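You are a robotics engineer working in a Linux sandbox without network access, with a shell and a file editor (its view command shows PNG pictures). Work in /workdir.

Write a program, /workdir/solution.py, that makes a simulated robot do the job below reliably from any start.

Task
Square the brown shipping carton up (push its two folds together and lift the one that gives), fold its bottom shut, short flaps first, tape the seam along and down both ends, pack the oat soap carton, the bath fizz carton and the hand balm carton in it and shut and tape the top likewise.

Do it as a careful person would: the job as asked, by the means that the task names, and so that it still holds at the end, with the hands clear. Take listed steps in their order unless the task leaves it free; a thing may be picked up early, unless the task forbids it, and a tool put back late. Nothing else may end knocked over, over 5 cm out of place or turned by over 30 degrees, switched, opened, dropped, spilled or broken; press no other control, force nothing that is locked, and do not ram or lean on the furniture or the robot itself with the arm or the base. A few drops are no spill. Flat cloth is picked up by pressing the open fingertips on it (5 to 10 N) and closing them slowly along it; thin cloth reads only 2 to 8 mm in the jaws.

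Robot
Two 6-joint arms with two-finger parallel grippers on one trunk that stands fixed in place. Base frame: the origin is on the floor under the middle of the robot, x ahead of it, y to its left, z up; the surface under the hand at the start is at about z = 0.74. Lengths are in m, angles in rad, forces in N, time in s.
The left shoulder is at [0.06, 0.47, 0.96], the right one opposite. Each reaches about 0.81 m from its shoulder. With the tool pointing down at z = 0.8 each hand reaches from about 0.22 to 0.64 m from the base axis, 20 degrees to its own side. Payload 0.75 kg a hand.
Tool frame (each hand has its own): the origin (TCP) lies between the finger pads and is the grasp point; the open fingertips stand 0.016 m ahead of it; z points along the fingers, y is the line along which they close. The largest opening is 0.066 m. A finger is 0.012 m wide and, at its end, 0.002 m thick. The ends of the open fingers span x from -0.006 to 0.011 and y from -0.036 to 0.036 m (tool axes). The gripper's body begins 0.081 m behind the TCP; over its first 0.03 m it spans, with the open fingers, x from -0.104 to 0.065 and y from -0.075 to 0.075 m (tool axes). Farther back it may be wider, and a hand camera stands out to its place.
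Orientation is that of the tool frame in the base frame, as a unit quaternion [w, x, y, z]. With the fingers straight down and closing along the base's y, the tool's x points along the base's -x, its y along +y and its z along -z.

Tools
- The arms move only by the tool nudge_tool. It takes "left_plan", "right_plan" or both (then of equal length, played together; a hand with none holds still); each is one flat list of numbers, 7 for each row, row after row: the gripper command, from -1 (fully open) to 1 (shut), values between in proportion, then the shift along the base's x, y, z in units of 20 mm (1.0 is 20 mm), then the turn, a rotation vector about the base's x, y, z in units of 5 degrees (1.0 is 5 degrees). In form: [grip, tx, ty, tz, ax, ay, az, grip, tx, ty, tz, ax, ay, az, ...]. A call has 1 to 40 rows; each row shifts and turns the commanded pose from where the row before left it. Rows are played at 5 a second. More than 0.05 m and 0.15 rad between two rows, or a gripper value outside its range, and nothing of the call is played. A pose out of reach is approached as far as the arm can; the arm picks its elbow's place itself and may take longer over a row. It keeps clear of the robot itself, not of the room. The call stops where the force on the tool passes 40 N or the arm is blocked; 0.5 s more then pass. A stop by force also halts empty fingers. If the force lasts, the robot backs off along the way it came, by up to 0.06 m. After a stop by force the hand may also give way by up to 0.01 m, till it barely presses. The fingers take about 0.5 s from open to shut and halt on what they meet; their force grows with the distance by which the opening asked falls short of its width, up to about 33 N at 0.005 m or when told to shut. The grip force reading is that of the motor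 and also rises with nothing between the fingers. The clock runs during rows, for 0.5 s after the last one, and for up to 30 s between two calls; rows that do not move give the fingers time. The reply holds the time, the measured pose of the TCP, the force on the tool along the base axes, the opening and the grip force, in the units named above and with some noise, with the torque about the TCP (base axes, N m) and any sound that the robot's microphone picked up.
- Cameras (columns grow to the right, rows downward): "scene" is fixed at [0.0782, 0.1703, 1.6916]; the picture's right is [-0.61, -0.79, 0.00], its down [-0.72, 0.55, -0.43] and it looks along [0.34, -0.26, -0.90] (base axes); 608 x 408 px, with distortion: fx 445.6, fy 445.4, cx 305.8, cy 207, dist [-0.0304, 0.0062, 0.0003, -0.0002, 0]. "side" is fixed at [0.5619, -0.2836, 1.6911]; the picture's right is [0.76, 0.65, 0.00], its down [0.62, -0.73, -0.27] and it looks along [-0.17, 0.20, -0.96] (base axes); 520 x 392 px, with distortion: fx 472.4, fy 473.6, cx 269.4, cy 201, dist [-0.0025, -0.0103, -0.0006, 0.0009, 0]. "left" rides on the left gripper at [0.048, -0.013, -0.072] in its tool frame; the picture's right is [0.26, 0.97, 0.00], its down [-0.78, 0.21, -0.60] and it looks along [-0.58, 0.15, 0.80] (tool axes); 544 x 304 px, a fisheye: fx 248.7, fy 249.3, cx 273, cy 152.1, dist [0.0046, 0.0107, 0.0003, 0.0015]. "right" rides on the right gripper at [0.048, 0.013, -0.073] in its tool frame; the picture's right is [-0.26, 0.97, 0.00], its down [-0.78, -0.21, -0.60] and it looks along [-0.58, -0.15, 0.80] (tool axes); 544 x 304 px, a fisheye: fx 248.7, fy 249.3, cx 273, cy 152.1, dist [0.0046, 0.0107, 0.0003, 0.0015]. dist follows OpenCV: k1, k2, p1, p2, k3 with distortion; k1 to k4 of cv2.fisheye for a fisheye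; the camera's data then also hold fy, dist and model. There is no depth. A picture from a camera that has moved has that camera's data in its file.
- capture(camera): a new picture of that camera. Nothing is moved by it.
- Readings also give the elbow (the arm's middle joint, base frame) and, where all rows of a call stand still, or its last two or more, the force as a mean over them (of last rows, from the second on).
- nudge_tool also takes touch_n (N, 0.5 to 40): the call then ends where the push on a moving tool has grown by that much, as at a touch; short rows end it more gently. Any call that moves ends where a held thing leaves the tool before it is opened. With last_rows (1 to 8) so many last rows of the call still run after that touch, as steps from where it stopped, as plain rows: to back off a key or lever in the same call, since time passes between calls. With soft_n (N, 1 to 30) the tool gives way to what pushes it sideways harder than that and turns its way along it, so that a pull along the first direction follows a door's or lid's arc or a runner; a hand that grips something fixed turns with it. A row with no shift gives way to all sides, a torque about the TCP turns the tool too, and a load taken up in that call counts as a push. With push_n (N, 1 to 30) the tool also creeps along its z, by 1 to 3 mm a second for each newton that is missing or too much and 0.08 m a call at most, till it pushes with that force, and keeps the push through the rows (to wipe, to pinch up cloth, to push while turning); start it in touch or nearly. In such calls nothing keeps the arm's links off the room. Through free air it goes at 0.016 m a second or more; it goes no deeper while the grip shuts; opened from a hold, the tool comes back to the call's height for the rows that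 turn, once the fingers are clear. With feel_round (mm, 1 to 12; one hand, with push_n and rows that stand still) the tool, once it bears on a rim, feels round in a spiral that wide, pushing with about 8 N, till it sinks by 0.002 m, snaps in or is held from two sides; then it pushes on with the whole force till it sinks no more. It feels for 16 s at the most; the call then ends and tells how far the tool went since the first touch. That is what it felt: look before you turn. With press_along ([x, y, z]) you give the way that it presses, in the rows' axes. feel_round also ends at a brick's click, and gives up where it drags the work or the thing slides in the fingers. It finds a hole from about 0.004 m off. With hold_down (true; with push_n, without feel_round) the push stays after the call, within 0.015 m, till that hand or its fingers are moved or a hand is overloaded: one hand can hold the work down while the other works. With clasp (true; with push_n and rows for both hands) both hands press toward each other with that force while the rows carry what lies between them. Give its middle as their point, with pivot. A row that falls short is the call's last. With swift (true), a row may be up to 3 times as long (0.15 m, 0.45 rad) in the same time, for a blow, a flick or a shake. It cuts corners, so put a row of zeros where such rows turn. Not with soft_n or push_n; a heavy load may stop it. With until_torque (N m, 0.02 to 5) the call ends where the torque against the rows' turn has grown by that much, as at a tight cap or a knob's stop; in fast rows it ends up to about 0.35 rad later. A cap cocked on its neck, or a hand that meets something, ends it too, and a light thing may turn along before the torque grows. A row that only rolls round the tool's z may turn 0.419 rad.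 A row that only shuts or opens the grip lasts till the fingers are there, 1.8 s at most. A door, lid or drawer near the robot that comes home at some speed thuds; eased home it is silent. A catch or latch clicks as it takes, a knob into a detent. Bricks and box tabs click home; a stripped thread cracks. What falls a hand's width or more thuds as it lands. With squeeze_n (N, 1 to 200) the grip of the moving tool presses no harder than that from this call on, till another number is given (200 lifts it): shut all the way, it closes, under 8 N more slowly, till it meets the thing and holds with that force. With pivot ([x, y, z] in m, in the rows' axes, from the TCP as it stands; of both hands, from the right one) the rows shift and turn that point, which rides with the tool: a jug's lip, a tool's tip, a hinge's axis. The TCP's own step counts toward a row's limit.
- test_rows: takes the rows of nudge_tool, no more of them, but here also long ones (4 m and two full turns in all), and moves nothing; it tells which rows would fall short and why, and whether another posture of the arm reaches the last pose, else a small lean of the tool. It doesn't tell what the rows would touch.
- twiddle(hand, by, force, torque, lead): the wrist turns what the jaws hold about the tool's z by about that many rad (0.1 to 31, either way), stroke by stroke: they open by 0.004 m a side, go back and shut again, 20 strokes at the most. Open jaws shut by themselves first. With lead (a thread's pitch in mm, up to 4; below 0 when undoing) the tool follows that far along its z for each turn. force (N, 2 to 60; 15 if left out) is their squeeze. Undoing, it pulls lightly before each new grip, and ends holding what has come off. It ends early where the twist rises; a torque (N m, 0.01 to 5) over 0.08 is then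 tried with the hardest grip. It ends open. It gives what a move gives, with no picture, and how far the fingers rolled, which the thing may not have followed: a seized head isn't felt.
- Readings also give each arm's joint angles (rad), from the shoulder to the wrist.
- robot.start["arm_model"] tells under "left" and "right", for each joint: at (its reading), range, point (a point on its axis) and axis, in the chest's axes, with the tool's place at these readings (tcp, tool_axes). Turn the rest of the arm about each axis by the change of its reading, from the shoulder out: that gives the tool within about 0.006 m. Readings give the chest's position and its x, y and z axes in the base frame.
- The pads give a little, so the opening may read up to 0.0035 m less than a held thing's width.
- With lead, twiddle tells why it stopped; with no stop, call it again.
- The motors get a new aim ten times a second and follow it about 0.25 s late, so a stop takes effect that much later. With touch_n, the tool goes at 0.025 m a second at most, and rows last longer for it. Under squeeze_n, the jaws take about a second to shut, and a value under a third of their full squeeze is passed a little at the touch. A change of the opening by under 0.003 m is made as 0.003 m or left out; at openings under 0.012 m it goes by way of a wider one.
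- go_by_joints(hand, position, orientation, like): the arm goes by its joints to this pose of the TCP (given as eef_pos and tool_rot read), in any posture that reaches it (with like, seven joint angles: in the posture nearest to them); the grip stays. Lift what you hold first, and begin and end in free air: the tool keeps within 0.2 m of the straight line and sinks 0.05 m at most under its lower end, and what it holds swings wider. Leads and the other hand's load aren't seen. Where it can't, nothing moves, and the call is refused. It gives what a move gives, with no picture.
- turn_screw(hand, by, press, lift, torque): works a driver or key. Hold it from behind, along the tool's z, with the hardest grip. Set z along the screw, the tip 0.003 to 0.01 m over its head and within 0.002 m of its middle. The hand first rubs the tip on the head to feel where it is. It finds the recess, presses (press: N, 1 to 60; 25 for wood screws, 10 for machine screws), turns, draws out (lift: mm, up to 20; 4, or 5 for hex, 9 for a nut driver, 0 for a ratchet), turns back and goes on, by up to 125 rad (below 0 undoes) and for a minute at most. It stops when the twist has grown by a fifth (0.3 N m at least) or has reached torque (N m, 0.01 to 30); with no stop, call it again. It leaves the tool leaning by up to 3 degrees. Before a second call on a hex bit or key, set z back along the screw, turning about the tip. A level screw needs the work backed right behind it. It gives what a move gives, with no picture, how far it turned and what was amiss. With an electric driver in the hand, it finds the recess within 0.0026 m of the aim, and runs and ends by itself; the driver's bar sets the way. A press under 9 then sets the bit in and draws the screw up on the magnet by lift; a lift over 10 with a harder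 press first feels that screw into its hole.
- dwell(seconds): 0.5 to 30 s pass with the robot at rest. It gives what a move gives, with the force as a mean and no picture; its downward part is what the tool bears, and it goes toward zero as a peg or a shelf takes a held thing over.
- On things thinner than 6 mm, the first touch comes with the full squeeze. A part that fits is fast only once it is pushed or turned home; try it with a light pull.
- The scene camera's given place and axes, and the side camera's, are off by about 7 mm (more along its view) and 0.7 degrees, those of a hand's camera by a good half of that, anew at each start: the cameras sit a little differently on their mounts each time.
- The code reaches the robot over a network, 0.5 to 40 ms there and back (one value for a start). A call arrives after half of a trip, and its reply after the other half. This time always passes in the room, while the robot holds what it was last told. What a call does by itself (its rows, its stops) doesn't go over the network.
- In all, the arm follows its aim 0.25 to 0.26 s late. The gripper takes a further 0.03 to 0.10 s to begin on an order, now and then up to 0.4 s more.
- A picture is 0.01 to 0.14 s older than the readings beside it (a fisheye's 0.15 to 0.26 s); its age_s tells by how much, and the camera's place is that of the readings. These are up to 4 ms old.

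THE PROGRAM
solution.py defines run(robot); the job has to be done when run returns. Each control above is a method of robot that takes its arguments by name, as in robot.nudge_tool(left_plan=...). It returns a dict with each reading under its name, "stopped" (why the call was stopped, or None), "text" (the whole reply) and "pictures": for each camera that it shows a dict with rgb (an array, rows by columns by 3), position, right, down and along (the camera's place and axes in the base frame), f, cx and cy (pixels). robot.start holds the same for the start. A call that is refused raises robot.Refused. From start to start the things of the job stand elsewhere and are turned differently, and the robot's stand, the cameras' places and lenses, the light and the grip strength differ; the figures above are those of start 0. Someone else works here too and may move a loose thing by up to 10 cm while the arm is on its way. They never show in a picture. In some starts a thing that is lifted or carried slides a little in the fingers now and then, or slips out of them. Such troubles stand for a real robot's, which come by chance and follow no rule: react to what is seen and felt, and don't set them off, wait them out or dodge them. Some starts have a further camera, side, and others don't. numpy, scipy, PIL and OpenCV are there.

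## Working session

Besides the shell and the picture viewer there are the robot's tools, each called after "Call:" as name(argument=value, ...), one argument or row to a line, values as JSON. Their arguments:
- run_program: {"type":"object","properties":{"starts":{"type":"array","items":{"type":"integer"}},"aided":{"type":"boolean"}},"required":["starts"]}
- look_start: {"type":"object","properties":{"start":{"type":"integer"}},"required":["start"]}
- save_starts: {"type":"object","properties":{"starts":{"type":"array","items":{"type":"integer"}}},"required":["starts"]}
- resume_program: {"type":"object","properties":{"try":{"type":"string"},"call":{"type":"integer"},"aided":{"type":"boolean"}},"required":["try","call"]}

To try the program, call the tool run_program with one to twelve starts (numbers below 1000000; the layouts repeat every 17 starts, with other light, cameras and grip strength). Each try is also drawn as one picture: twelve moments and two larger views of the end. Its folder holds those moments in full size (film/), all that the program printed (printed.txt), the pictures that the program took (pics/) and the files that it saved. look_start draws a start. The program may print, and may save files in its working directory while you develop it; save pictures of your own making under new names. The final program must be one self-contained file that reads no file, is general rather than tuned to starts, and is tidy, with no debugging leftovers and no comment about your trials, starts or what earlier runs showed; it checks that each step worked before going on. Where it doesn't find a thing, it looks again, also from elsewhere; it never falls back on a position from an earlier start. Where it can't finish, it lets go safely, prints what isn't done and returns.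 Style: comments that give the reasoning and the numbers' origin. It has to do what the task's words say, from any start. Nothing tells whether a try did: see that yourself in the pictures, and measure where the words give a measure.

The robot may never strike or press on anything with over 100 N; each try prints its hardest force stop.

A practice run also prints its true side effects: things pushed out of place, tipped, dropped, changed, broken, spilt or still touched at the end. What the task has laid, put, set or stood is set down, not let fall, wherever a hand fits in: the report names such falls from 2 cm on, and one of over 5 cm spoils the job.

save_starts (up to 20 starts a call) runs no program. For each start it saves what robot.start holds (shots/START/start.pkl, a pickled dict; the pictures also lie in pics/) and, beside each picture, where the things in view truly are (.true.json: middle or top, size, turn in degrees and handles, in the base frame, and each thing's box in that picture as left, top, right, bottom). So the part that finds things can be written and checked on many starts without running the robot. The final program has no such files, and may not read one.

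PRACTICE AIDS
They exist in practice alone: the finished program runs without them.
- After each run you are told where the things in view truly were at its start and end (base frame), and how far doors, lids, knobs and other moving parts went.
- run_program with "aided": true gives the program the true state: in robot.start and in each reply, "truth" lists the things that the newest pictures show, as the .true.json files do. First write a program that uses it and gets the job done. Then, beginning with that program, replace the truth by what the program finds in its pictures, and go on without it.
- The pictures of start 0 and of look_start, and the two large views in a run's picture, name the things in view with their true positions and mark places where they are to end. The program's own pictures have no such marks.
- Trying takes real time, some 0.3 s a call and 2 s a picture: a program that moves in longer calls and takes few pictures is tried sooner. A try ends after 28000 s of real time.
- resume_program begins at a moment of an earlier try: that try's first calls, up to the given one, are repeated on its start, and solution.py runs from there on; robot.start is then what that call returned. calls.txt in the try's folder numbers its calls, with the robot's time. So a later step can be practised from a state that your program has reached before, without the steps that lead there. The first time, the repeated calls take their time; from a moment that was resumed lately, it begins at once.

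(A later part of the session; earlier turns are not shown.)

```bash
cd /workdir && cat src/60_moving.py src/62_squaring.py
```

```text
# ======================================================================================
# Moving the carton. The two arms share only a small part of the table, so each step first
# has the carton brought to a site that suits it.
#
# A fingertip has a good hold on card when it points within 16 degrees of square at it, or
# when it is tipped so far that the finger's back touches. In between it slides.
# ======================================================================================

SWIVELS, EITHER_WAY = (0, -12, 12, -24, 24), (0, 180)


def sliding(cell, goal, arm, touch, push, swivels=SWIVELS):
    """A hand's way while the carton slides to `goal`, in the frame of its present site:
    above, near, touching, pushing along in stages, and back out."""
    start = cell.carton.frame
    stages = [start.inverse() @ between(start, goal, part) for part in np.linspace(0, 1, 5)]
    coming = [touch.shifted(0.08 * Z - 0.04 * unit(push)), touch.shifted(-0.015 * unit(push)), touch]
    along = [touch.but(push=push).within(stage) for stage in stages]
    return Way(arm, coming + along + [aim.within(stages[-1]) for aim in coming[::-1]], swivels, EITHER_WAY)


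def dragging(cell, goal):
    """The flat carton under the right fingertips. They cannot turn it; they only twist on it."""
    touch = Aim(vec((RIGHT_FOLD - END) / 2, 0, 0.012), slanted(90, 0), WIDEST)
    return [sliding(cell, goal, cell.right, touch, -7 * Z, (0, -45, 45, 90))]


def clasping(cell, goal):
    """The carton's ends between the backs of the fingers, below where the tape comes."""
    lean = 0.085 * np.tan(cell.carton.skew) if cell.carton.posture == "lying" else 0
    spots = (vec(lean - END, 0, 0.085), 35), (vec(lean + END, 0, 0.085), 35)
    if cell.carton.posture == "flat":  # off the middle, where the platform leaves the right hand room
        spots = (vec(-END, 0, 0.002), 32), (vec(RIGHT_FOLD, 0.04, 0.002), 25)
    squeeze = 6 * unit(spots[0][0] - spots[1][0])
    return [sliding(cell, goal, arm, Aim(tip, slanted(90 + 90 * arm.side, slant, 90 * arm.side)), arm.side * squeeze)
            for arm, (tip, slant) in zip(cell.arms, spots)]


def shift(cell, goal, means):
    """Slide the carton over the table to `goal`, and look where it has got to."""
    stance = stand_by(cell, *means(cell, goal))
    ways = means(cell, goal)
    stance.move({way.arm: way.aims[1] for way in ways}, rest=2)
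    cell.trim(*stance.styles, tries=1)
    stance.move({way.arm: way.aims[2:-2] for way in ways}, step=0.008, turn=2.5 * DEG)
    stance.move({way.arm: way.aims[-2:] for way in ways}, step=0.015, rest=0)
    cell.note_carton(cell.carton.but(frame=goal))
    locate(cell, cell.carton)


def search_site(cell, needs, means):
    """A site with good ease that is not needlessly far, and its ease: by trying at random,
    first round the usual site and then ever closer round the best one."""
    here, best = cell.carton.frame, (-np.inf, None, None)
    outline = here.local(cell.carton.outline())
    for k, scale in enumerate([*[1.2] * 100, *np.geomspace(1, 0.1, 250)]):
        near = needs.usual if k < 100 else best[1]
        x, y, yaw = (*near.p[:2], near.yaw) + scale * cell.random.normal(size=3) * (0.03, 0.05, 12 * DEG)
        site = on_table(x, y, here.yaw if means is dragging else yaw)
        floor = best[0] + apart(here, site)
        ease = cell.ease(needs, site, floor) if floor < 1 else floor
        if ease > floor:
            # The way there needs only half as much ease as the work.
            passed = [here.local(between(here, site, part).world(outline)) for part in (0.5, 0.75)]
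            ease = min(ease, 2 * cell.ease(Needs(means(cell, site), np.vstack(passed)), here, floor / 2))
        if ease > floor:
            best = ease - apart(here, site), site, ease
    return best[1:]


def choose_site(cell, needs, means):
    """The search can get stuck in a poor place; then it starts over."""
    results = [search_site(cell, needs, means)]
    while len(results) < 5 and results[-1][1] < 0.6:
        results.append(search_site(cell, needs, means))
    return max(results, key=lambda result: result[1])


def bring(cell, needs, means=clasping, least=0.15):
    """Try to have the carton stand where `needs` are met with at least that ease."""
    for _ in range(5):
        now = cell.ease(needs, cell.carton.frame)
        site, best = choose_site(cell, needs, means) if now < 0.55 else (None, 0)
        if now > max(least, 0.6 * best) or best < least:
            break
        shift(cell, site, means)
    return cell.ease(needs, cell.carton.frame) > least
# ======================================================================================
# Squaring the carton up, and rolling it over
# ======================================================================================

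OVERBENT = 135 * DEG  # the creases spring back by some 45 degrees, so the walls go this far


def at_left_fold(out=0.0, up=0.0, push=0.0, slant=30):
    """Fingertips as a stop for the left fold. Pressed to the table, they cannot ride over it."""
    return Aim(vec(-END - out, 0, up), slanted(0, slant, -90), push=vec(push, 0, 0 if up else -4))


def at_right_fold(angle, out=0.0, up=0.0, push=0.0):
    """Fingertips on the right fold, which swings about the far end of the wall on the table.

    At first they must meet the edge of the upper layer, 9 mm up; the lower one only locks.
    """
    tip = vec(RIGHT_FOLD - 0.15, 0, 0.009 + up) + (0.15 + out) * (Ry(-angle) @ X)
    return Aim(tip, slanted(180, min(45, 22 + 0.3 * angle / DEG), 90), push=-push * X)


def in_the_notch(angle, out=0.0, press=0.0):
    """The same fold has become a corner, with a notch between the edges of its two walls."""
    return at_right_fold(angle, out, up=-0.005).but(push=-press * vec(0.25, 0, 1))


def squaring_needs(cell):
    stages = [Carton(BASE, "lying", skew=90 * DEG - angle) for angle in DEG * vec(2, 20, 40, 90, 135)]
    rising = [in_the_notch(angle) for angle in np.linspace(0, OVERBENT, 4)[1:]]
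    return Needs([Way(cell.left, [at_left_fold(0.04, 0.1), at_left_fold(0.012), at_left_fold(slant=38)], SWIVELS[:3], EITHER_WAY),
                  Way(cell.right, [at_right_fold(0, 0.03, 0.1), at_right_fold(0, 0.012), *rising], SWIVELS[:3], EITHER_WAY)],
                 np.vstack([stage.outline() for stage in stages]), on_table(0.39, -0.16, -85 * DEG))


def prise_open(cell, stance):
    """Push the folds together and lift the right one, until the layers part."""
    left, right = cell.arms

    def squeeze(angle, force, up):
        stance.move({left: at_left_fold(push=force), right: at_right_fold(angle * DEG, up=up, push=force)}, step=0.005, rest=2)
        if max(length(arm.tip - arm.aim.tip) for arm in cell.arms) > 0.02:
            raise Trouble("a fingertip slipped off its fold")
        return length(right.tip - left.tip)

    # The layer's edge is 3.5 mm thick, which is too fine for the pictures: feel for the table.
    stance.move({left: at_left_fold(0.012, 0.02), right: at_right_fold(0, 0.015, 0.02)})
    stance.move({left: [at_left_fold(0.007, 0.003), at_left_fold(0.006)],
                 right: [at_right_fold(0, 0.015, -0.005), at_right_fold(0, 0.015, -0.009).but(push=-5 * Z)]}, step=0.005, rest=2)
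    level = stance.tip(right)[2] - 0.0007
    for height, force in (0, 19), (0.001, 22), (-0.001, 22), (0, 26), (0.0015, 26), (-0.0015, 26):
        stance.move({left: at_left_fold(0.003), right: at_right_fold(0, 0.005, level + height)}, step=0.005, rest=2)
        cell.trim(right, within=0.0005, tries=4, only=Z)
        stance.move({right: at_right_fold(0, -0.006, level + height)}, step=0.004, rest=0)
        squeeze(0, 8, level + height)
        span = squeeze(0, force, level + height)
        # The folds come 5 mm closer by 20 degrees, unless the carton only tilts as a whole.
        if squeeze(20, 0.7 * force, level + height) < span - 0.0027:
            return
        squeeze(0, 8, level + height)
    raise Trouble("the fold did not give")


def square(cell):
    """Open the carton into a tube, and bend its walls on past square. It may be part open already."""
    left, right = cell.arms
    needs, flat = squaring_needs(cell), cell.carton.posture == "flat"
    if flat and not bring(cell, needs, dragging, least=0.4):
        # It has to be turned as well, which takes both hands: first drag it into their reach.
        bring(cell, Needs(clasping(cell, cell.carton.frame), Carton(BASE).outline(), needs.usual), dragging)
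    bring(cell, needs, least=0.15 if flat else 0.05)
    stance = stand_by(cell, *needs.ways)
    if flat:
        prise_open(cell, stance)
        opened = 20 * DEG
    else:
        opened = min(90 * DEG - cell.carton.skew, 80 * DEG)
        stance.move({left: at_left_fold(0.012, 0.02), right: in_the_notch(opened, 0.025)}, rest=2)
        cell.trim(left, right)
        stance.move({left: [at_left_fold(0.007, 0.003), at_left_fold(0.004)],
                     right: [in_the_notch(opened, out) for out in (0.01, 0)]}, step=0.004)
    # The left hand leans back as its wall comes up. Then it has to leave, and the right one
    # pins the carton to the table.
    rising = [(at_left_fold(push=5, slant=slant), at_right_fold(angle * DEG, up=up, push=push)) for angle, slant, up, push
              in ((30, 30, 0, 5), (45, 33, 0, 5), (60, 36, 0, 5), (72, 38, -0.003, 4), (85, 38, -0.005, 4)) if angle * DEG > opened]
    rising.append((rising[-1][0], in_the_notch(85 * DEG, press=14)))
    stance.move(dict(zip(cell.arms, map(list, zip(*rising)))), step=0.005, rest=2)
    if length(right.tip - right.aim.tip) > 0.02:
        raise Trouble("the walls did not come up")
    cell.bear(right, Z)
    stance.move({left: [at_left_fold(0.005, 0.003, slant=38), at_left_fold(0.03, 0.03, slant=38), at_left_fold(0.09, 0.25)]}, rest=0)
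    stance.move({right: [in_the_notch(angle, press=press) for angle, press in zip(np.linspace(85 * DEG, OVERBENT, 9),
                                                                                  np.linspace(14, 8, 9))]}, step=0.007, rest=20)
    stance.move({right: [in_the_notch(angle, out) for angle, out in zip(np.linspace(OVERBENT, 70 * DEG, 7),
                                                                        np.geomspace(0.001, 0.06, 7))]}, step=0.01)
    cell.note_carton(Carton(stance.site, "lying", skew=4 * DEG))
    locate(cell, cell.carton)


def rolling(cell):
    """Ways for two hands that clasp the end walls, and roll the carton just clear of the table.

    A quarter turn stands it up from lying, and half a turn takes it from there to upright.
    The axis lies so that the carton's weight helps: it ends hanging under the fingertips.
    """
    carton = cell.carton
    if carton.posture == "lying":
        axis, angles = vec(HALF_WIDTH * np.sin(carton.skew), -0.02, HALF_WIDTH + CARD / 2), np.arange(0, -91, -15)
    else:
        axis, angles = vec(0, 0, (DEPTH + FLAP) / 2), np.arange(-90, -271, -15)
    corners = carton.shape().reshape(-1, 3) - axis
    heights = [0.008 - (corners @ Rx((angle - angles[0]) * DEG).T)[:, 2].min() for angle in angles]
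    stages = [(angles[0], axis[2]), *zip(angles, heights), (angles[-1], heights[-1] - 0.008)]
    ways = []
    for arm in cell.arms:
        # The hands point 12 degrees down from square at their walls, to keep off the table.
        along = [Aim(vec(axis[0] + arm.side * END, axis[1], height),
                     turned(carton.skew * Rx(angle * DEG) @ Y) @ slanted(90 + 90 * arm.side, 78, -arm.side * angle),
                     push=-7 * arm.side * X) for angle, height in stages]
        coming, going = ([aim.but(push=0 * X).shifted(vec(arm.side * out, 0, up))
                          for out, up in ((0.05, 0.1), (0.015, 0.003), (0, 0))] for aim in (along[0], along[-1]))
        ways.append(Way(arm, coming + along + going[::-1], spins=(0, -90 * arm.side, 180)))
    swept = np.vstack([(carton.frame.local(carton.outline()) - axis) @ Rx((angle - angles[0]) * DEG).T + (*axis[:2], height)
                       for angle, height in stages[1::2]])
    return Needs(ways, swept, on_table(0.37, -0.2, -90 * DEG))


def roll(cell):
    needs = rolling(cell)
    bring(cell, needs)
    stance = stand_by(cell, *needs.ways)
    ways = rolling(cell).ways
    stance.move({way.arm: way.aims[1] for way in ways}, rest=2)
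    cell.trim(*cell.arms)
    stance.move({way.arm: way.aims[2:4] for way in ways}, step=0.005, rest=2)
    stance.move({way.arm: way.aims[4:-3] for way in ways}, step=0.008, rest=3)
    stance.move({way.arm: way.aims[-3:] for way in ways}, step=0.01, rest=0)
    middle = (ways[0].aims[-3].tip + ways[1].aims[-3].tip) / 2 * (1, 1, 0)
    frame = stance.site @ Frame(middle, np.eye(3))
    if cell.carton.posture == "lying":
        cell.note_carton(Carton(frame, "bottom up", skew=cell.carton.skew))
    else:
        cell.note_carton(Carton(frame, "upright", skew=-cell.carton.skew))
    locate(cell, cell.carton)
```

```bash
cd /workdir && cat src/64_flaps.py src/66_taping.py
```

```text
# ======================================================================================
# Folding the flaps. Aims are given in the frame of the carton's mouth, at the hinges' height.
# Opposite flaps are pushed at the same time, so that the light carton stays where it is.
# ======================================================================================

def on_flap(hinge, out, angle, radius, off, force):
    """A point `off` a flap's outer face and a force square onto it, at an angle in degrees."""
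    along = np.cos(angle * DEG) * Z - np.sin(angle * DEG) * out
    normal = np.cos(angle * DEG) * out + np.sin(angle * DEG) * Z
    return hinge + radius * along + off * normal, -force * normal


def at_short_flap(arm, angle, off=0.003, force=0.0, gap=None, radius=0.05):
    """The inner finger on the flap. The outer one passes down just outside the end wall."""
    gap = gap or np.interp(angle, (100, 130), (WIDEST, 0.054))
    out, R = arm.side * X, slanted(90 + 90 * arm.side, 22, 90 * arm.side)
    point, push = on_flap(HALF_LENGTH * out - UNDER * Z, out, angle, radius, off, force)
    return Aim(point + gap / 2 * R[:, 1] * np.sign(R[:, 1] @ out), R, gap, push)


def tucking(cell):
    return [Way(arm, [at_short_flap(arm, 0, 0.03, radius=0.11), *(at_short_flap(arm, angle, 0.015) for angle in (0, 60, 130)),
                      at_short_flap(arm, 90, 0.06)], spins=EITHER_WAY) for arm in cell.arms]


def at_long_flap(arm, angle, off=0.006, force=0.0, radius=0.055):
    """The left hand, shut, has the far flap. The right one's open fingers keep the carton straight."""
    out = -arm.side * Y
    point, push = on_flap(HALF_WIDTH * out, out, angle, radius, off, force)
    return Aim(point, slanted(90, 28, 180), WIDEST, push) if arm.side > 0 else Aim(point, slanted(-55, 35), 0, push)


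# The left hand astride the seam, holding both flaps for the tape to begin; then waiting
# aside; then pinning the carton beside the tape.
ASTRIDE = Aim(vec(-0.04, 0, CARD / 2), slanted(-35, 35), WIDEST)
ASIDE = Aim(vec(-0.01, 0.12, 0.06), slanted(-70, 48), WIDEST)
PINNING = ASIDE.but(tip=vec(0, 0.047, CARD / 2))


def folding(cell):
    after = {cell.left: [ASTRIDE, ASTRIDE.shifted(0.04 * Z), ASIDE, PINNING], cell.right: []}
    return [Way(arm, [at_long_flap(arm, 0, 0.035, radius=0.1), *(at_long_flap(arm, angle, 0.015) for angle in (0, 45, 90)),
                      *after[arm]]) for arm in cell.arms]


def at_the_mouth(cell, ways):
    """The same ways in the carton's own frame."""
    return [replace(way, aims=[aim.shifted(cell.carton.rim * Z) for aim in way.aims]) for way in ways]


def closing_needs(cell):
    return Needs(at_the_mouth(cell, [taping(cell), *folding(cell), *tucking(cell)]),
                 cell.carton.frame.local(cell.carton.outline()), on_table(0.36, -0.13, -32 * DEG))


def stand_at_the_mouth(cell, ways):
    stance = stand_by(cell, *at_the_mouth(cell, ways))
    stance.site = cell.carton.mouth
    return stance


def tuck(cell):
    """Fold the short flaps in so far that they spring back to level, where they let the long ones pass.

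    They come back by 60 to 70 degrees. So from 130 degrees on, each hand pinches its flap against
    the end wall: first to a gap that means 160 degrees, and if that proves too little, closer.
    """
    for closest in 0.022, 0.016, 0.011:
        stance = stand_at_the_mouth(cell, tucking(cell))
        stance.move({arm: at_short_flap(arm, 0, 0.016) for arm in cell.arms}, rest=2)
        cell.trim(*cell.arms)
        for angles in (0, 10, 20, 30, 45), (60, 75, 90), (100, 110, 120, 130):
            stance.move({arm: [at_short_flap(arm, angle, force=min(4, angle / 5)) for angle in angles] for arm in cell.arms},
                        step=0.005, rest=2)
            cell.trim(*cell.arms, tries=1, within=0.004)
        for angle, gap in zip((140, 148, 155, 160), np.geomspace(0.046, closest, 4)):
            stance.move({arm: at_short_flap(arm, angle, gap=gap) for arm in cell.arms}, step=0.004, rest=3, squeeze_n=12)
        stance.move({arm: at_short_flap(arm, 130) for arm in cell.arms}, step=0.006, rest=2)
        stance.move({way.arm: [at_short_flap(way.arm, 90, 0.02), way.aims[-1], way.aims[0]] for way in tucking(cell)}, step=0.01)
        locate(cell, cell.carton.but(flaps=TUCKED))
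        if cell.carton.flaps[:2].min() > 83 * DEG:
            return
    raise Trouble("the short flaps do not stay down")


def fold(cell):
    """Fold the long flaps down. They spring back, so the left hand stays on them."""
    left, right = cell.arms
    stance = stand_at_the_mouth(cell, folding(cell))
    stance.move({arm: at_long_flap(arm, 0, 0.014) for arm in cell.arms}, rest=2)
    cell.trim(left, right)
    for angles in (0, 8, 16), (23, 30), (40, 50), (60, 70), (80, 90):
        stance.move({arm: [at_long_flap(arm, angle, force=np.clip((angle - rest) / 3, 0, 6)) for angle in angles]
                     for arm, rest in zip((right, left), cell.carton.flaps[2:] / DEG)}, step=0.005, rest=2)
        cell.trim(left, right, tries=1, within=0.003)
    for arm in cell.arms:
        arm.bias = np.zeros(6)
    # The right hand shuts to make room, and pins the carton while the left one slides astride.
    stance.move({right: at_long_flap(right, 90, CARD / 2, 4, 0.047).but(gap=0), left: at_long_flap(left, 90, force=5)}, step=0.004, rest=2)
    stance.move({right: at_long_flap(right, 90, CARD / 2, 12, 0.047).but(gap=0)})
    lightly = ASTRIDE.but(push=-4 * Z).shifted(0.004 * Z)
    stance.move({left: [lightly.but(gap=0).shifted(vec(0.01, 0.02, 0)), lightly.but(gap=0.04), lightly]}, step=0.004, turn=3 * DEG, rest=2)
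    cell.trim(left, within=0.006, only=stance.site.R @ Y)
    left.bias = np.zeros(6)
    stance.move({left: ASTRIDE.but(push=-14 * Z)}, rest=2)
    cell.bear(left, Z)
    stance.move({right: [at_long_flap(right, 90, 0.02, 0, 0.04).but(gap=0),
                         at_long_flap(right, 90, 0.1, radius=-0.02).shifted(0.06 * X)]}, step=0.012)
    cell.note_carton(cell.carton.but(flaps=SHUT))
    locate(cell, cell.carton)
    if cell.carton.flaps[2:].min() < 80 * DEG:
        raise Trouble("a long flap is not down")
# ======================================================================================
# The tape gun. Gripped at the front of its handle, it swings down between the pads until
# the handle meets the hand's bracket. So it stands upright under a slanting hand.
# ======================================================================================

def gun_grip(droop, along=0.0, across=0.0, deeper=0.0):
    """The gun's frame in the tool's axes, by its droop in degrees and its shift in the fingers."""
    R = Ry(-droop * DEG) @ Rx(np.pi)
    return Frame(-R @ vec(along - 0.185, HANDLE[1] + across, -0.017 - deeper), R)


FLAT, DROOP = 3, 49  # degrees: as the gun is picked up, and at the stop
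HANGING = gun_grip(DROOP)
ROLL_RIMS = np.vstack([ring(0.054, ROLL + 0.026 * Z), ring(0.054, ROLL - 0.024 * Z)])
GUN_POINTS = np.vstack([*(block.skin() for block in gun_blocks(BASE)[1:]), ROLL_RIMS[:, 0]])


def at_the_gun(cell, hanging=(DROOP,)):
    """The way in the lying gun's frame, from above down to the grip. On the last part of it the
    gun's nose rests on the table and the gun turns in the fingers."""
    def aim(tilt, droop, up=0.0):
        hand = Frame(up * Z, Ry(tilt * DEG)) @ gun_grip(droop, *hanging[1:]).inverse()
        return Aim(hand.p, hand.R)

    turning = [aim(tilt, FLAT + (hanging[0] - FLAT) * (tilt / 28) ** 1.5, 0.0001 * tilt) for tilt in (28, 21, 14, 7, 0)]
    return Way(cell.right, [aim(28, hanging[0], 0.06), *turning], (0, 6, -6, 12, -12), touches=("tape gun",))


def spot_gun(cell):
    near, views = cell.things["tape gun"][0].frame.p, []
    for reach in 0.21, 0.3, 0.4, 0.5:
        for _ in range(2):
            views += cell.look(cell.right, near, 0.2 + 0.4 * reach, views)
        gun = find_gun(views, near, reach)
        if gun:
            return cell.note_gun(on_table(*gun.p[:2], gun.yaw, GUN_HEIGHT))
    raise Trouble("cannot find the tape gun")


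def hold_gun(cell):
    """See how the gun sits in the hand, and from now on aim with its roller."""
    right, view = cell.right, View(cell, cell.right)
    shape = np.vstack([GUN_SHAPE, ROLL_RIMS])
    numbers, found, _ = max((fit(lambda *n: (view.hand @ gun_grip(*n)).world(shape), (DROOP, along, 0, 0), (4, 0.008, 0.001, 0.005),
                                 tones([view]), (16, 12, 8, 5, 3)) for along in (0, -0.012, 0.012)), key=lambda result: result[1])
    cell.hanging = numbers if found > 0.3 else (DROOP,)
    grip = gun_grip(*cell.hanging)
    right.contact, right.load, right.held = grip.p, (grip(*GUN_MIDDLE), GUN_WEIGHT), grip.world(GUN_POINTS)
    if found <= 0.3 or abs(numbers[0] - DROOP) > 10 or length(numbers[1:]) > 0.015:
        raise Trouble("the tape gun does not sit well in the hand")
    return grip


def fetch_gun(cell):
    right = cell.right
    spot_gun(cell)
    way = at_the_gun(cell)
    grasp = way.aims[-1].but(gap=0.05)
    stance = Stance(cell, cell.gun, replace(way, aims=[grasp.shifted(0.09 * Z), *way.aims[::-1]]))
    still_there(View(cell, right), cell.gun, GUN_SHAPE, "tape gun")
    stance.move({right: grasp.shifted(0.04 * Z)}, rest=2)
    cell.trim(right)
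    stance.move({right: grasp}, step=0.008, rest=2)
    cell.trim(right)
    cell.grip(right, 0, squeeze_n=16)  # half the full squeeze lets the gun's own weight turn it
    if not 0.015 < right.gap < 0.028:
        raise Trouble("the fingers missed the tape gun's handle")
    del cell.things["tape gun"]
    cell.home, cell.hanging = cell.home or cell.gun, (DROOP,)
    right.cargo, right.held, right.put_back = "tape gun", HANGING.world(GUN_POINTS), partial(return_gun, cell)
    stance.move({right: way.aims[::-1]}, step=0.008, rest=5)
    cell.grip(right, 0, squeeze_n=200)
    hold_gun(cell)


def return_gun(cell):
    """Lay the gun down where it belongs, and see that it lies there."""
    right, way = cell.right, at_the_gun(cell, cell.hanging)
    _, style, bend = cell.judge(way, cell.home)
    aims = [aim.within(cell.home, *style) for aim in way.aims]
    cell.travel({right: (aims[0], bend)})
    cell.trim(right, tries=1)
    cell.move({right: aims[1:3]}, step=0.008, rest=0)
    right.contact, right.load = np.zeros(3), None
    cell.move({right: aims[3:]}, step=0.006, rest=2)
    cell.trim(right, only=Z)
    right.forget_held()
    cell.note_gun(cell.home)
    cell.grip(right, 0.05)
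    cell.move({right: right.aim.shifted(0.09 * Z)}, step=0.012)
    spot_gun(cell)
    # Half of the 5 cm and 30 degrees that count as out of place, since the gun is used twice.
    if length(cell.gun(*GUN_MIDDLE) - cell.home(*GUN_MIDDLE)) < 0.024 and abs(wrapped(cell.gun.yaw - cell.home.yaw)) < 14 * DEG:
        cell.home = None


def tidy_gun(cell):
    fetch_gun(cell)
    return_gun(cell)


def roller_at(u, z, lean=0.0, push=(0, 0), grip=HANGING):
    """The aim that has the roller there, over the seam. The gun leans (degrees) toward -u."""
    hand = Frame(vec(u, 0, z), Ry((90 - lean) * DEG) @ Rx(90 * DEG)) @ grip.inverse()
    return Aim(hand.p, hand.R, 0.0, vec(push[0], 0, push[1]))


# On the far wall the gun leans so far that the roll clears the carton's edge. The blade meets
# the tape at a lean of about 48 degrees.
LEANING = 54


def taping(cell):
    stages = ((0.17, -0.03, 0), (0.145, -0.05, 0), (0.126, 0.016, 0), (0, 0.016, 0), (-0.1, 0.016, 0), (-0.1, 0.016, 25),
              (-0.1, 0.016, LEANING), (-0.13, -0.055, LEANING), (-0.15, -0.06, 40), (-0.15, 0.03, 40))
    return Way(cell.right, [roller_at(*stage) for stage in stages], holds=HANGING.world(GUN_POINTS))


def run_tape(cell):
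    """Roll the tape up one end wall, along the seam and down the other end wall, and cut it.

    It sticks only where the roller has pressed it with some 5 N. The left hand holds the carton
    against that, and steps aside once the first 60 mm of tape keep the flaps down.
    """
    left, right = cell.arms
    stance = Stance(cell, cell.carton.mouth, taping(cell))
    stance.styles[left] = 0, 0
    grip, wall, top = hold_gun(cell), END + ROLLER, CARD / 2 + ROLLER

    def lead(arm, aims, exact=None, bearing=False, step=0.005):
        # Until it is cut, the tape ties the gun to the carton. So the stroke goes on after a
        # hitch, and the pictures tell afterwards whether it has to be done again.
        try:
            stance.move({arm: aims}, step=step, turn=(2.5 if arm is right else 5) * DEG, rest=2)
            if exact is not None:
                cell.trim(arm, within=0.003, only=stance.site.R @ exact)
            if bearing:
                cell.bear(arm, Z)
        except Trouble as trouble:
            if right.held is None:
                raise
            print(f"While taping: {trouble}")

    def roll_to(*stages, **options):
        lead(right, [roller_at(*stage, grip=grip) for stage in stages], **options)

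    stance.move({right: roller_at(wall + 0.02, -0.052, grip=grip)}, step=0.005, rest=2)
    cell.trim(right)
    roll_to((wall, -0.052), (wall, -0.048, 0, (-7, 0)))  # the tape tears if the roller ever runs backward
    roll_to((wall, -0.04, 0, (-7, 2)), (wall, -0.003, 0, (-6, 2)), exact=Z)
    # A roller that presses on a corner jumps off it to either side, so corners are taken lightly.
    roll_to((wall, top + 0.002, 0, (-2, 2)), exact=Z)
    roll_to((END - 0.006, top + 0.002, 0, (-1, 0)), exact=X)
    roll_to((END - 0.008, top, 0, (-1, -8)), bearing=True)
    roll_to((0.05, top, 0, (-2, -8)), bearing=True)
    lead(left, [ASTRIDE, ASTRIDE.shifted(0.04 * Z)], step=0.01)
    left.bias = np.zeros(6)
    lead(left, ASIDE, step=0.015)
    roll_to((-0.02, top, 0, (-2, -8)), bearing=True)
    roll_to((-0.095, top, 0, (-2, -8)))
    roll_to(*((-0.095, top, lean, (0, -7)) for lean in np.linspace(10, LEANING, 5)), bearing=True)
    lead(left, [PINNING.shifted(0.01 * Z), PINNING, PINNING.but(push=-14 * Z)], bearing=True, step=0.008)
    roll_to((0.002 - END, top, LEANING, (-1, -7)), exact=X)
    roll_to((-wall - 0.003, top - 0.003, LEANING, (-1, 0)), exact=X)
    roll_to((-wall - 0.002, -0.01, LEANING, (0, -1)), exact=Z)
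    roll_to((-wall, -0.01, LEANING, (6, -1)), (-wall, -0.044, LEANING, (6, -2)), exact=Z)
    # Raising the handle brings the blade down on the taut tape. Any lower on the wall, the
    # roll would meet the carton's edge first; in case it still does, the second try is higher.
    cell.sounds = ""
    for z, lean in itertools.product((-0.046, -0.034), range(50, 28, -3)):
        roll_to((-wall, z, lean, (5, -2)))
        if "snap" in cell.sounds:
            break
    roll_to((-wall, z, lean), (-0.155, -0.055, lean), (-0.155, 0.06, 30), step=0.012)
    lead(left, [PINNING, PINNING.shifted(0.05 * Z)], step=0.01)
    if "snap" not in cell.sounds:
        raise Trouble("the tape was not heard to be cut")


def tape_holds(cell):
    """Whether stuck tape, which is deep orange, covers the seam and 30 mm of both end walls."""
    mouth, views = cell.carton.mouth, []
    for arm in cell.arms:
        views += cell.look(arm, mouth(arm.side * 0.07, 0, 0), 0.25, side=mouth.R @ vec(arm.side, 0, 1.1), cone=0.35)
    walls = [(vec(side * END, 0, -down), side * X) for side in (-1, 1) for down in (0.01, 0.02, 0.03)]
    for spot, normal in walls + [(vec(u, 0, CARD / 2), Z) for u in np.linspace(-0.1, 0.1, 11)]:
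        across = mouth.world(spot + np.outer((-0.008, 0, 0.008, -0.05, -0.042, 0.042, 0.05), Y))
        contrasts = [0]
        for view in views:
            (warmth,), (valid,) = view.read(view.warmth, view.pixels(across)[None])
            if unit(view.eye.p - across[1]) @ mouth.R @ normal > 0.15 and valid[:3].all() and valid[3:].any():
                contrasts.append(np.median(warmth[:3]) - np.median(warmth[3:][valid[3:]]))
        if max(contrasts) < 0.2:
            return False
    return True


def seal(cell):
    fold(cell)
    fetch_gun(cell)
    run_tape(cell)
    return_gun(cell)
    locate(cell, cell.carton.but(taped=True))
    if not tape_holds(cell):
        raise Trouble("the tape does not cover the seam and both ends")
    cell.sealed.append(cell.carton.posture)
```

```bash
cd /workdir && cat src/68_packing.py src/80_job.py; cat dev/hooks.py; cat st vv dev/ed.py
```

```text
# ======================================================================================
# Packing. Only the left hand reaches the goods and only the right one the carton's inside,
# so each pack is handed on by way of a spot on the table.
# ======================================================================================

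STAGING = Frame(vec(-0.21, -0.03, 0), Rz(90 * DEG))  # in the carton's frame
GENTLY = 9  # newtons: a hard grip would dent the packs

# The hand (187 x 150 mm) is wider than the carton. Its rail goes in along u, and it slants so
# that the bracket stays above the far flap. That leaves room for two packs side by side, with
# the third on top, all clear of the circles that the short flaps will sweep.
# For each pack: the fingertips' last place in the carton's frame, the hand's slant, and how
# far down the fingers hold the pack.
BERTHS = {"oat soap carton": (vec(-0.031, 0.038, 0.039), 25, 0.013),
          "bath fizz carton": (vec(0.029, 0.038, 0.039), 25, 0.017),
          "hand balm carton": (vec(0.0, 0.016, 0.066), 10, 0.018)}


def at_the_good(arm, name, half, slant, depth=0.02, along=0.0):
    """The way down to a pack, in a frame at its middle. The first aim gives a good view of it."""
    grip = Aim(vec(along, 0, half[2] - depth), slanted(0, slant), min(WIDEST, 2 * half[1] + 0.016))
    return Way(arm, [grip.shifted(grip.R @ vec(0.02, 0, -0.1)), grip.shifted((depth + 0.015) * Z), grip], touches=(name,))


def at_the_berth(cell, name, half):
    """The right hand's ways to the pack and into the carton.

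    It grips the pack so far off its middle that this ends 6 mm short of the far wall. On the
    way down, first the pack keeps off the far flap's edge, then the rail off the short flap's,
    and then the pack off its neighbour.
    """
    (u, v, z), slant, depth = BERTHS[name]
    middle = min(v, HALF_WIDTH - CARD / 2 - 0.006 - half[0])
    shy, aside = min(middle, 0.012), 0.005 * np.sign(u)
    tips = ((u - aside, v - shy, 0.24), (u - aside, v - shy, 0.18), (u - aside, v, 0.15), (u - aside, v, 0.088),
            (u + aside, v, 0.075), (u + aside, v, z), (u, v, z))
    return (at_the_good(cell.right, name, half, slant, depth, v - middle),
            Way(cell.right, [Aim(vec(*tip), slanted(90, slant)) for tip in tips]))


def packing_needs(cell):
    ways = []
    for name, (_, size) in GOODS.items():
        staged = Frame(STAGING(0, 0, size[2] / 2), STAGING.R)
        fetching, stowing = at_the_berth(cell, name, size / 2)
        ways += [stowing] + [replace(way, aims=[aim.within(staged) for aim in way.aims], touches=("carton", *GOODS))
                             for way in (fetching, replace(at_the_good(cell.left, name, size / 2, 15), swivels=EITHER_WAY))]
    spot = Block(vec(-0.075, -0.035, 0), vec(0.075, 0.035, 0.01), STAGING)
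    return Needs(ways, np.vstack([cell.carton.frame.local(cell.carton.outline()), spot.skin()]), on_table(0.37, -0.26, -90 * DEG))


def spot_good(cell, name):
    """Find a pack on the table, near where it was last: with the nearer hand, then with both."""
    near, views = cell.things[name][0].frame.p, []
    arms = sorted(cell.arms, key=lambda arm: length(arm.shoulder - near))
    floor = TABLE + BOARD[2] * (cell.things["board"][0].distance(near) < 0.03)
    for reach, lookers in (0.06, arms[:1] * 2), (0.15, arms), (0.25, arms), (0.4, arms):
        for arm in lookers:
            views += cell.look(arm, near, 0.2 + reach / 2, views)
        good = find_good(views, name, near, reach, floor, cell.carton.frame.world(cell.carton.shape()))
        if good:
            cell.things[name] = [good]
            return good
    raise Trouble(f"cannot find the {name}")


def either_end(cell, way, frame):
    """A pack is the same from both ends: the ease of the better one, and the frame turned to it."""
    return max(((min(1, cell.judge(way, site)[0]), site) for site in (frame, Frame(frame.p, frame.R @ Rz(np.pi)))),
               key=lambda choice: choice[0])


def pick_up(cell, name, way, site):
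    """Grip a pack and lift it. Returns its frame in the tool's axes."""
    arm, half = way.arm, cell.things[name][0].half
    stance = Stance(cell, site, way)
    stance.site = still_there(View(cell, arm), site, cuboid(2 * half), name)
    for aim, step in zip(way.aims[1:], (0.02, 0.008)):
        stance.move({arm: aim}, step=step, rest=2)
        cell.trim(arm)
    cell.grip(arm, 0, squeeze_n=GENTLY)
    if abs(arm.gap - 2 * half[1]) > 0.006:
        raise Trouble(f"the fingers missed the {name}")
    grip = arm.frame.inverse() @ stance.site
    del cell.things[name]
    arm.cargo, arm.held, arm.put_back = name, Block(-half, half, grip).skin(), partial(set_down, cell, way, stance.site, half, grip)
    cell.move({arm: arm.aim.shifted(0.07 * Z)}, step=0.012)
    return grip


def let_go(cell, arm, half, grip):
    """Open the fingers just enough, and note where that leaves the pack."""
    cell.things[arm.cargo] = [Block(-half, half, arm.frame @ grip)]
    arm.forget_held()
    cell.grip(arm, min(WIDEST, 2 * half[1] + 0.012))


def set_down(cell, way, site, half, grip):
    arm, (_, near, down) = way.arm, (aim.but(gap=0) for aim in way.aims)
    cell.travel({arm: (down.shifted(0.07 * Z).within(site), cell.judge(way, site)[2])})
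    for aim, step in (near, 0.012), (down.shifted(0.001 * Z), 0.006):
        cell.move({arm: aim.within(site)}, step=step, rest=2)
        cell.trim(arm)
    let_go(cell, arm, half, grip)
    cell.move({arm: arm.aim.shifted(0.08 * Z)}, rest=0)


def stage(cell, name):
    """The left hand takes a pack to the staging spot, with the least slant that reaches both."""
    good = cell.things[name][0]
    spot = cell.carton.frame @ Frame(STAGING(0, 0, good.half[2]), STAGING.R)
    choices = []
    for slant in 0, 15, 25, 35:
        way = at_the_good(cell.left, name, good.half, slant)
        (first, source), (second, goal) = either_end(cell, way, good.frame), either_end(cell, way, spot)
        choices.append((min(first, second) - slant / 200, way, source, goal))
    _, way, source, goal = max(choices, key=lambda choice: choice[0])
    set_down(cell, way, goal, good.half, pick_up(cell, name, way, source))


def stow(cell, name, fetching, stowing, site):
    """The right hand takes a pack into the carton."""
    right, half = cell.right, cell.things[name][0].half
    grip = pick_up(cell, name, fetching, site)
    stance = stand_by(cell, stowing)
    cell.trim(right)
    stance.move({right: stowing.aims[1:5]}, step=0.01, rest=2)
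    cell.trim(right, only=stance.site.R @ X)
    stance.move({right: stowing.aims[5:]}, step=0.005, rest=2)
    let_go(cell, right, half, grip)
    stance.move({right: [stowing.aims[k].but(gap=right.aim.gap) for k in (3, 0)]}, step=0.012, rest=0)
    locate(cell, cell.carton)


def lies_inside(cell, name):
    """Whether the pack's colour shows on the carton's floor, seen from straight above."""
    carton = cell.carton
    views = cell.look(cell.right, carton.frame(0, 0, 0.05), 0.3, cone=0.15)
    found = patches(painted(views, GOODS[name][0]), carton.frame.p, 0.12, TABLE + 0.05)
    return any((np.abs(carton.frame.local(patch.mean(0))[:2]) < (HALF_LENGTH, HALF_WIDTH)).all() for patch in found)


def pack(cell, name):
    """Take a pack one leg further: to the staging spot, into the carton, or off the list."""
    if cell.carton.blocks()[0].distance(cell.things[name][0].frame.p) < 0.05 and lies_inside(cell, name):
        del cell.things[name]
        return cell.packed.append(name)
    good = spot_good(cell, name)
    fetching, stowing = at_the_berth(cell, name, good.half)
    ease, site = either_end(cell, fetching, good.frame)
    if min(ease, cell.judge(stowing, cell.carton.frame)[0]) < 0.15:
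        bring(cell, packing_needs(cell))
    if ease < 0.15:
        stage(cell, name)
    else:
        stow(cell, name, fetching, stowing, site)
# ======================================================================================
# The job
# ======================================================================================

def close(cell):
    bring(cell, closing_needs(cell))
    if cell.carton.flaps[:2].min() < 83 * DEG:
        tuck(cell)
    seal(cell)


def steps_left(cell):
    """What is still to do, judged by what was last seen: pairs of a description and a step."""
    carton = cell.carton
    early = carton is None or carton.posture in ("flat", "lying")
    steps = (("finding the things", take_stock, carton is None),
             ("squaring the carton up", square, early and (not carton or carton.posture == "flat" or abs(carton.skew) > 9 * DEG)),
             ("standing it on its top", roll, early),
             ("closing its bottom", close, "bottom up" not in cell.sealed),
             ("turning it over", roll, early or carton.posture == "bottom up"),
             *((f"packing the {name}", partial(pack, name=name), name not in cell.packed) for name in GOODS),
             ("closing its top", close, "upright" not in cell.sealed),
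             ("putting the tape gun back", tidy_gun, cell.home is not None))
    return [(what, step) for what, step, due in steps if due]


def back_off(cell):
    """Take all force off, draw both hands back and up, and put back what they hold."""
    ways = {}
    for arm in cell.arms:
        arm.bias = np.zeros(6)
        pinching = arm.held is None and arm.gap > arm.aim.gap + 0.003
        here = Aim(arm.tip, arm.frame.R, min(WIDEST, arm.gap + 0.015) if pinching else arm.aim.gap)
        out = np.zeros(3)
        if cell.carton:
            # A hand at a wall's outside leaves it sideways first; any other goes straight up.
            point = cell.carton.frame.local(arm.frame(*arm.contact))
            out = cell.carton.frame.R @ (np.sign(point) * (np.abs(point) > (HALF_LENGTH - 0.004, HALF_WIDTH - 0.004, np.inf)))
        ways[arm] = [here, here.shifted(0.02 * out + 0.005 * Z),
                     here.shifted(0.02 * out + np.clip(TABLE + 0.24 - arm.frame(*arm.contact)[2], 0.005, 0.2) * Z)]
    cell.move(ways, step=0.01)
    for arm in cell.arms:
        if arm.put_back:
            arm.put_back()


def possible_states(carton):
    """What the carton may look like after a step that went wrong."""
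    frame, skew = carton.frame, carton.skew
    if carton.posture in ("flat", "lying"):
        return [carton, Carton(frame), Carton(frame, "bottom up", skew=skew),
                *(Carton(frame, "lying", skew=angle * DEG) for angle in (5, 20, 35, 50, 65))]
    flaps = (0, 0, 0, 0), (90, 90, 0, 0), (60, 60, 0, 0), (90, 90, 25, 25), (90, 90, 90, 90)
    return [carton, *(Carton(frame, carton.posture, DEG * vec(*angles), skew) for angles in flaps),
            Carton(frame, carton.posture, SHUT, skew, taped=True), Carton(frame, "upright", skew=-skew)]


def recover(cell):
    back_off(cell)
    if cell.carton:
        locate(cell, *possible_states(cell.carton))
    if cell.home:
        spot_gun(cell)


def attempt(what, step, cell):
    """Whether a step went through. A fit to pictures that show too little ends in a ValueError."""
    try:
        step(cell)
    except (Trouble, ValueError) as trouble:
        print(f"Trouble while {what}: {trouble}")
        return False
    return True


def run(robot):
    cell, rounds, in_order = Cell(robot), Counter(), True
    # After trouble, the next round goes to finding out how things stand.
    while steps_left(cell) and max(rounds.values(), default=0) < 14:
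        what, step = steps_left(cell)[0]
        rounds[what] += 1
        in_order = attempt(what, step if in_order else recover, cell)
    for _ in range(3):
        in_order = in_order or attempt("letting go", back_off, cell)
        in_order = in_order and attempt("clearing the hands", lambda cell: cell.park(*cell.arms), cell)
        if in_order:
            break
    undone = [what for what, _ in steps_left(cell)]
    print("Not done: " + "; ".join(undone) if undone else "The carton is packed and taped shut.")
"""dev only: logging, saved views, marks"""
import prog,pickle,time,os,traceback,sys
from prog import *
np.set_printoptions(precision=4,suppress=True,linewidth=200)
S=dict(n=0,truth={},fresh=set(),t=0,views=0)
LOG=open('log.txt','a')
def log(*a): print(*a,file=LOG); LOG.flush()
def f(v,n=0): return '['+' '.join(f'{a:.{n}f}' for a in np.atleast_1d(v))+']'
def state(a): return f"{a.name[0]}{f(a.tip,3)} e{f(-a.miss[:3]*1e3)}{f(turn_of(a.frame.R@a.aim.R.T)/DEG)} F{f(a.force)} w{a.gap*1e3:.0f}"
def who():
    fr=sys._getframe(2)
    while fr.f_code.co_name in('move','call','travel','follow','roll_to','trim','grip','park','__init__','<lambda>','<genexpr>','<listcomp>') and fr.f_back: fr=fr.f_back
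    return f'{fr.f_code.co_name}:{fr.f_lineno}'
def carton():
    o=[]
    for k,t in sorted(S['truth'].items()):
        if k not in S['fresh']: continue
        if k=='C': o.append(f"C{t['centre']} y{t['yaw']:.0f} t{t['tilt']:.0f}")
        elif not k.startswith('C') and ('gun' in k or S.get('goods')) and 'board' not in k: o.append(f"{k[:4]}{t['centre']} y{t.get('yaw',0):.0f} t{t.get('tilt',0):.0f}")
        elif k.startswith('C ') and 'now' in t: o.append(k.split()[1][:1]+k.split()[2][0].upper()+f"{t['now']:.0f}")
    return ' '.join(o)
_call=Rig.call
def call(s,control,**k):
    w=who()
    try: r=_call(s,control,**k)
    except Trouble as e: log('REFUSED',w,e); raise
    S['n']+=1; S['t']=r.get('time',S['t']); S['fresh']=set()
    for t in r.get('truth') or []: n=t['name'].replace('brown shipping carton','C').strip(); S['truth'][n]=t; S['fresh'].add(n)
    arms=[a for a in s.arms if a.name+'_plan' in k or k.get('hand')==a.name]
    extra=[l for l in r['text'].split('\n') if not l.startswith(('left_','right_','chest','time','left joints','right joints','stop'))] if control!='capture' else [carton()]
    log(f"#{S['n']} {control[:2]} {w} t{S['t']:.0f}",' | '.join(state(a) for a in arms),r.get('stopped') or '',*extra)
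    if control=='nudge_tool' and S.get('watch') and any(w.startswith(x) for x in S['watch']):
        p=_call(s,'capture',camera='scene'); S['n']+=1; cv2.imwrite(f"s{S['n']:04d}.png",p['pictures']['scene']['rgb'][...,::-1]); S['fresh']=set()
        for t in p.get('truth') or []: n=t['name'].replace('brown shipping carton','C').strip(); S['truth'][n]=t; S['fresh'].add(n)
        T=truth_site(S['truth'],s.carton.posture); M=s.carton.mouth; R=s.right; g=S['truth'].get('red tape gun')
        log(f"      {S['n']} C",f(s.carton.frame.local(T.p)[:2]*1e3),f"{wrapped(T.yaw-M.yaw,np.pi)/DEG:.0f} t{S['truth']['C']['tilt']:.0f}",'R',f(M.local(R.frame(*R.contact))*1e3),f(R.force@M.R),'L',f(M.local(s.left.tip)*1e3),f(s.left.force@M.R),
            *(['gun err',f((g['centre']-(R.frame@gun_grip(*s.hanging))(-.1448,.0503,0))@M.R*1e3),f((g['handles'][0]-(R.frame@gun_grip(*s.hanging))(-.238,.033,0))@M.R*1e3)] if R.held is not None and g else []))
    return r
Rig.call=call
Rig.__getstate__=lambda s:{k:v for k,v in s.__dict__.items() if k!='robot'}
_init=View.__init__
def init(s,rig,arm,*a,**k):
    _init(s,rig,arm,*a,**k); s.truth={n:S['truth'][n] for n in S['fresh']}; s.n=S['n']; s.lag=(arm.q-arm.wanted,arm.slack.copy()); s.miss=arm.tip-arm.aim.tip
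    pickle.dump(s,open(f"v{S['n']:04d}_{arm.name}.pkl",'wb'))
View.__init__=init
def peek(rig,cam='scene'):
    r=rig.call('capture',camera=cam); cv2.imwrite(f"s{S['n']:04d}.png",r['pictures'][cam]['rgb'][...,::-1])
def mark(name,obj): log(f"MARK {name} call {S['n']}"); pickle.dump((obj,{k:v for k,v in S.items() if k in('n','truth','fresh','t')}),open(f'mark_{name}.pk','wb'))
def unmark(path):
    obj,s=pickle.load(open(path,'rb')); S.update(s); return obj
import glob,contextlib
def resume(robot,run,name):
    """the mark of that run whose joint readings match robot.start"""
    best=None
    for p in glob.glob(f'/workdir/runs/{run}*/mark_{name}.pk'):
        c,s=pickle.load(open(p,'rb'))
        d=sum(np.abs(np.delete(robot.start[a.name+'_joint angles'],2)-a.angles).sum() for a in c.arms)
        if best is None or d<best[0]: best=(d,c,s,p)
    d,c,s,p=best; S.update(s); c.robot=robot; log('resume',p,round(d,4)); assert d<.05
    c.things['platform']=Rig(robot).things['platform']
    return c
@contextlib.contextmanager
def guard(cell):
    try: yield
    except Trouble as e: log('TROUBLE',e); print('TROUBLE',e)
_fc=prog.find_carton
def truth_site(T,posture):
    t=T.get('C')
    if not t: return None
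    F=on_table(*t['centre'][:2],t['yaw']*DEG)
    return F if posture in('flat','lying') else F@Frame((.077 if posture=='bottom up' else -.077)*Y,np.eye(3))
def find_carton(views,expected,*a,**k):
    t=time.time(); r=_fc(views,expected,*a,**k); c=r[0]; T=truth_site(S['truth'],c.posture)
    log(f"   find {c.posture} n{len(views)} {a} found {r[1]:.2f} at {f(c.frame.p[:2]*1e3)} {c.frame.yaw/DEG:.1f} off {f(expected.frame.local(c.frame.p)[:2]*1e3)} {wrapped(c.frame.yaw-expected.frame.yaw)/DEG:.1f}",f"truth {f(T.local(c.frame.p)[:2]*1e3)} {wrapped(c.frame.yaw-T.yaw,np.pi)/DEG:.1f}" if T else '',f'h{r[2]*1e3:.1f} skew {c.skew/DEG:.1f} flaps {f(c.flaps/DEG)} {time.time()-t:.1f}s'); return r
prog.find_carton=find_carton
_fit=prog.fit_carton
def fit_carton(views,guess,spread):
    r=_fit(views,guess,spread); c=r[0]
    if spread<.005:
        T=truth_site(S['truth'],c.posture)
        log(f"   confirm {c.posture} found {r[1]:.2f} off {f(guess.frame.local(c.frame.p)[:2]*1e3,1)} {wrapped(c.frame.yaw-guess.frame.yaw)/DEG:.1f}",f"truth {f(T.local(c.frame.p)[:2]*1e3)} {wrapped(c.frame.yaw-T.yaw,np.pi)/DEG:.1f}" if T else '')
    return r
prog.fit_carton=fit_carton
_hg=prog.hold_gun
def hold_gun(cell):
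    try: return _hg(cell)
    finally: log('   grip',f(np.r_[cell.hanging[0],np.array(cell.hanging[1:])*1e3],1))
prog.hold_gun=hold_gun

_st=prog.still_there
def still_there(view,frame,shape,name):
    try: r=_st(view,frame,shape,name)
    except Trouble:
        n,fd,_=fit(lambda *n:(frame@Frame(vec(*n[:3]),Rz(n[3]))).world(shape),np.zeros(4),(.003,.003,.001,DEG),tones([view]),(12,8,5,3)); log('   NOT there',name,f(n*1e3,1),round(fd,2)); raise
    t=S['truth'].get(name); log('   there',name[:4],f(frame.local(r.p)*1e3,1),f"{wrapped(r.yaw-frame.yaw)/DEG:.1f}",*(['truth',f((r.p-t['centre'])*1e3),f"{wrapped(r.yaw-t['yaw']*DEG,np.pi)/DEG:.1f}"] if t else [])); return r
prog.still_there=still_there
T0=time.time()
def _print(*a): log('PRINT',*a); print(f"[#{S['n']} t{S['t']:.0f}]",*a)
def attempt(what,step,cell):
    name=getattr(step,'__name__','pack'); log('STEP',what,name,f'wall {time.time()-T0:.0f}s')
    if S.get('stop') and S['stop'](what,name,cell): mark('stop',cell); raise SystemExit
    try: step(cell); ok=True
    except Trouble as e: _print(f'Trouble while {what}: {e}'); ok=False; S['troubles']=S.get('troubles',0)+1
    except Exception: log(traceback.format_exc()); print(traceback.format_exc()[-400:]); mark('bug',cell); raise SystemExit
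    peek(cell); mark(f"{S['n']}",cell)
    if S.get('troubles',0)>S.get('patience',4): raise SystemExit
    return ok
prog.attempt=attempt
def go(robot,cell=None,first=None,**k):
    """the job, from the start or from a mark; first = a step to do before"""
    S['troubles']=0; S.update(k); prog.print=_print
    if cell: prog.Cell=lambda r:cell
    try:
        if first and not attempt('first',first,cell): attempt('first',recover,cell)
        prog.run(robot)
    except SystemExit: print('stopped at',S['n'])
    print(f"calls {S['n']} t {S['t']:.0f} wall {time.time()-T0:.0f}")
for _n in ('tuck','fold','fetch_gun','run_tape'):
    def _w(cell,_f=getattr(prog,_n),_n=_n): _f(cell); log('DID',_n); mark(f"{S['n']}",cell)
    setattr(prog,_n,_w)
#!/bin/bash
# st run [lo hi]: compact log (no travel, no looks), optionally between call numbers
d=$(ls -d /workdir/runs/${1:-}* | tail -1)
awk -v lo=${2:-0} -v hi=${3:-99999} '/^#/{n=substr($1,2)+0} n>=lo&&n<=hi' $d/log.txt | grep -v " go \| ca init\|nu init\|nu look\|nu stand_by\|^MARK" | sed 's/ the commanded pose is now the measured one//' | cut -c1-${W:-170}
#!/usr/bin/env python3
# vv lo hi [cols] [scale] [run]: montage of saved views (and scene peeks) of the last run
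import sys
exec(open('/workdir/dev/ld.py').read())
a=sys.argv[1:]; d=rundirs(a[4])[0] if len(a)>4 else sorted(glob.glob('/workdir/runs/*'))[-1]
it=[(v.n,bgr(v,f'{v.n} {v.arm.name}')) for v in views_of(d,int(a[0]),int(a[1]))]
it+=[(n,cv2.putText(cv2.imread(p),str(n),(4,16),0,.55,(0,255,255),1)) for p in glob.glob(d+'/s0*.png') for n in [int(p[-8:-4])] if int(a[0])<=n<=int(a[1])]
sheet([i for _,i in sorted(it,key=lambda x:x[0])],int(a[2]) if len(a)>2 else 3,float(a[3]) if len(a)>3 else .8)
def sub(path,old,new,n=1):
    path='/workdir/src/'+path if not path.startswith('/') else path
    s=open(path).read(); assert s.count(old)>=1,(path,old); assert n!=1 or s.count(old)==1,(path,old,s.count(old)); open(path,'w').write(s.replace(old,new))
def between(path,a,b,new):
    """replace from the start of a up to the start of b"""
    path='/workdir/src/'+path if not path.startswith('/') else path
    s=open(path).read(); assert s.count(a)==1,(a,s.count(a)); i=s.index(a); j=s.index(b,i) if b else len(s); open(path,'w').write(s[:i]+new+s[j:])
```

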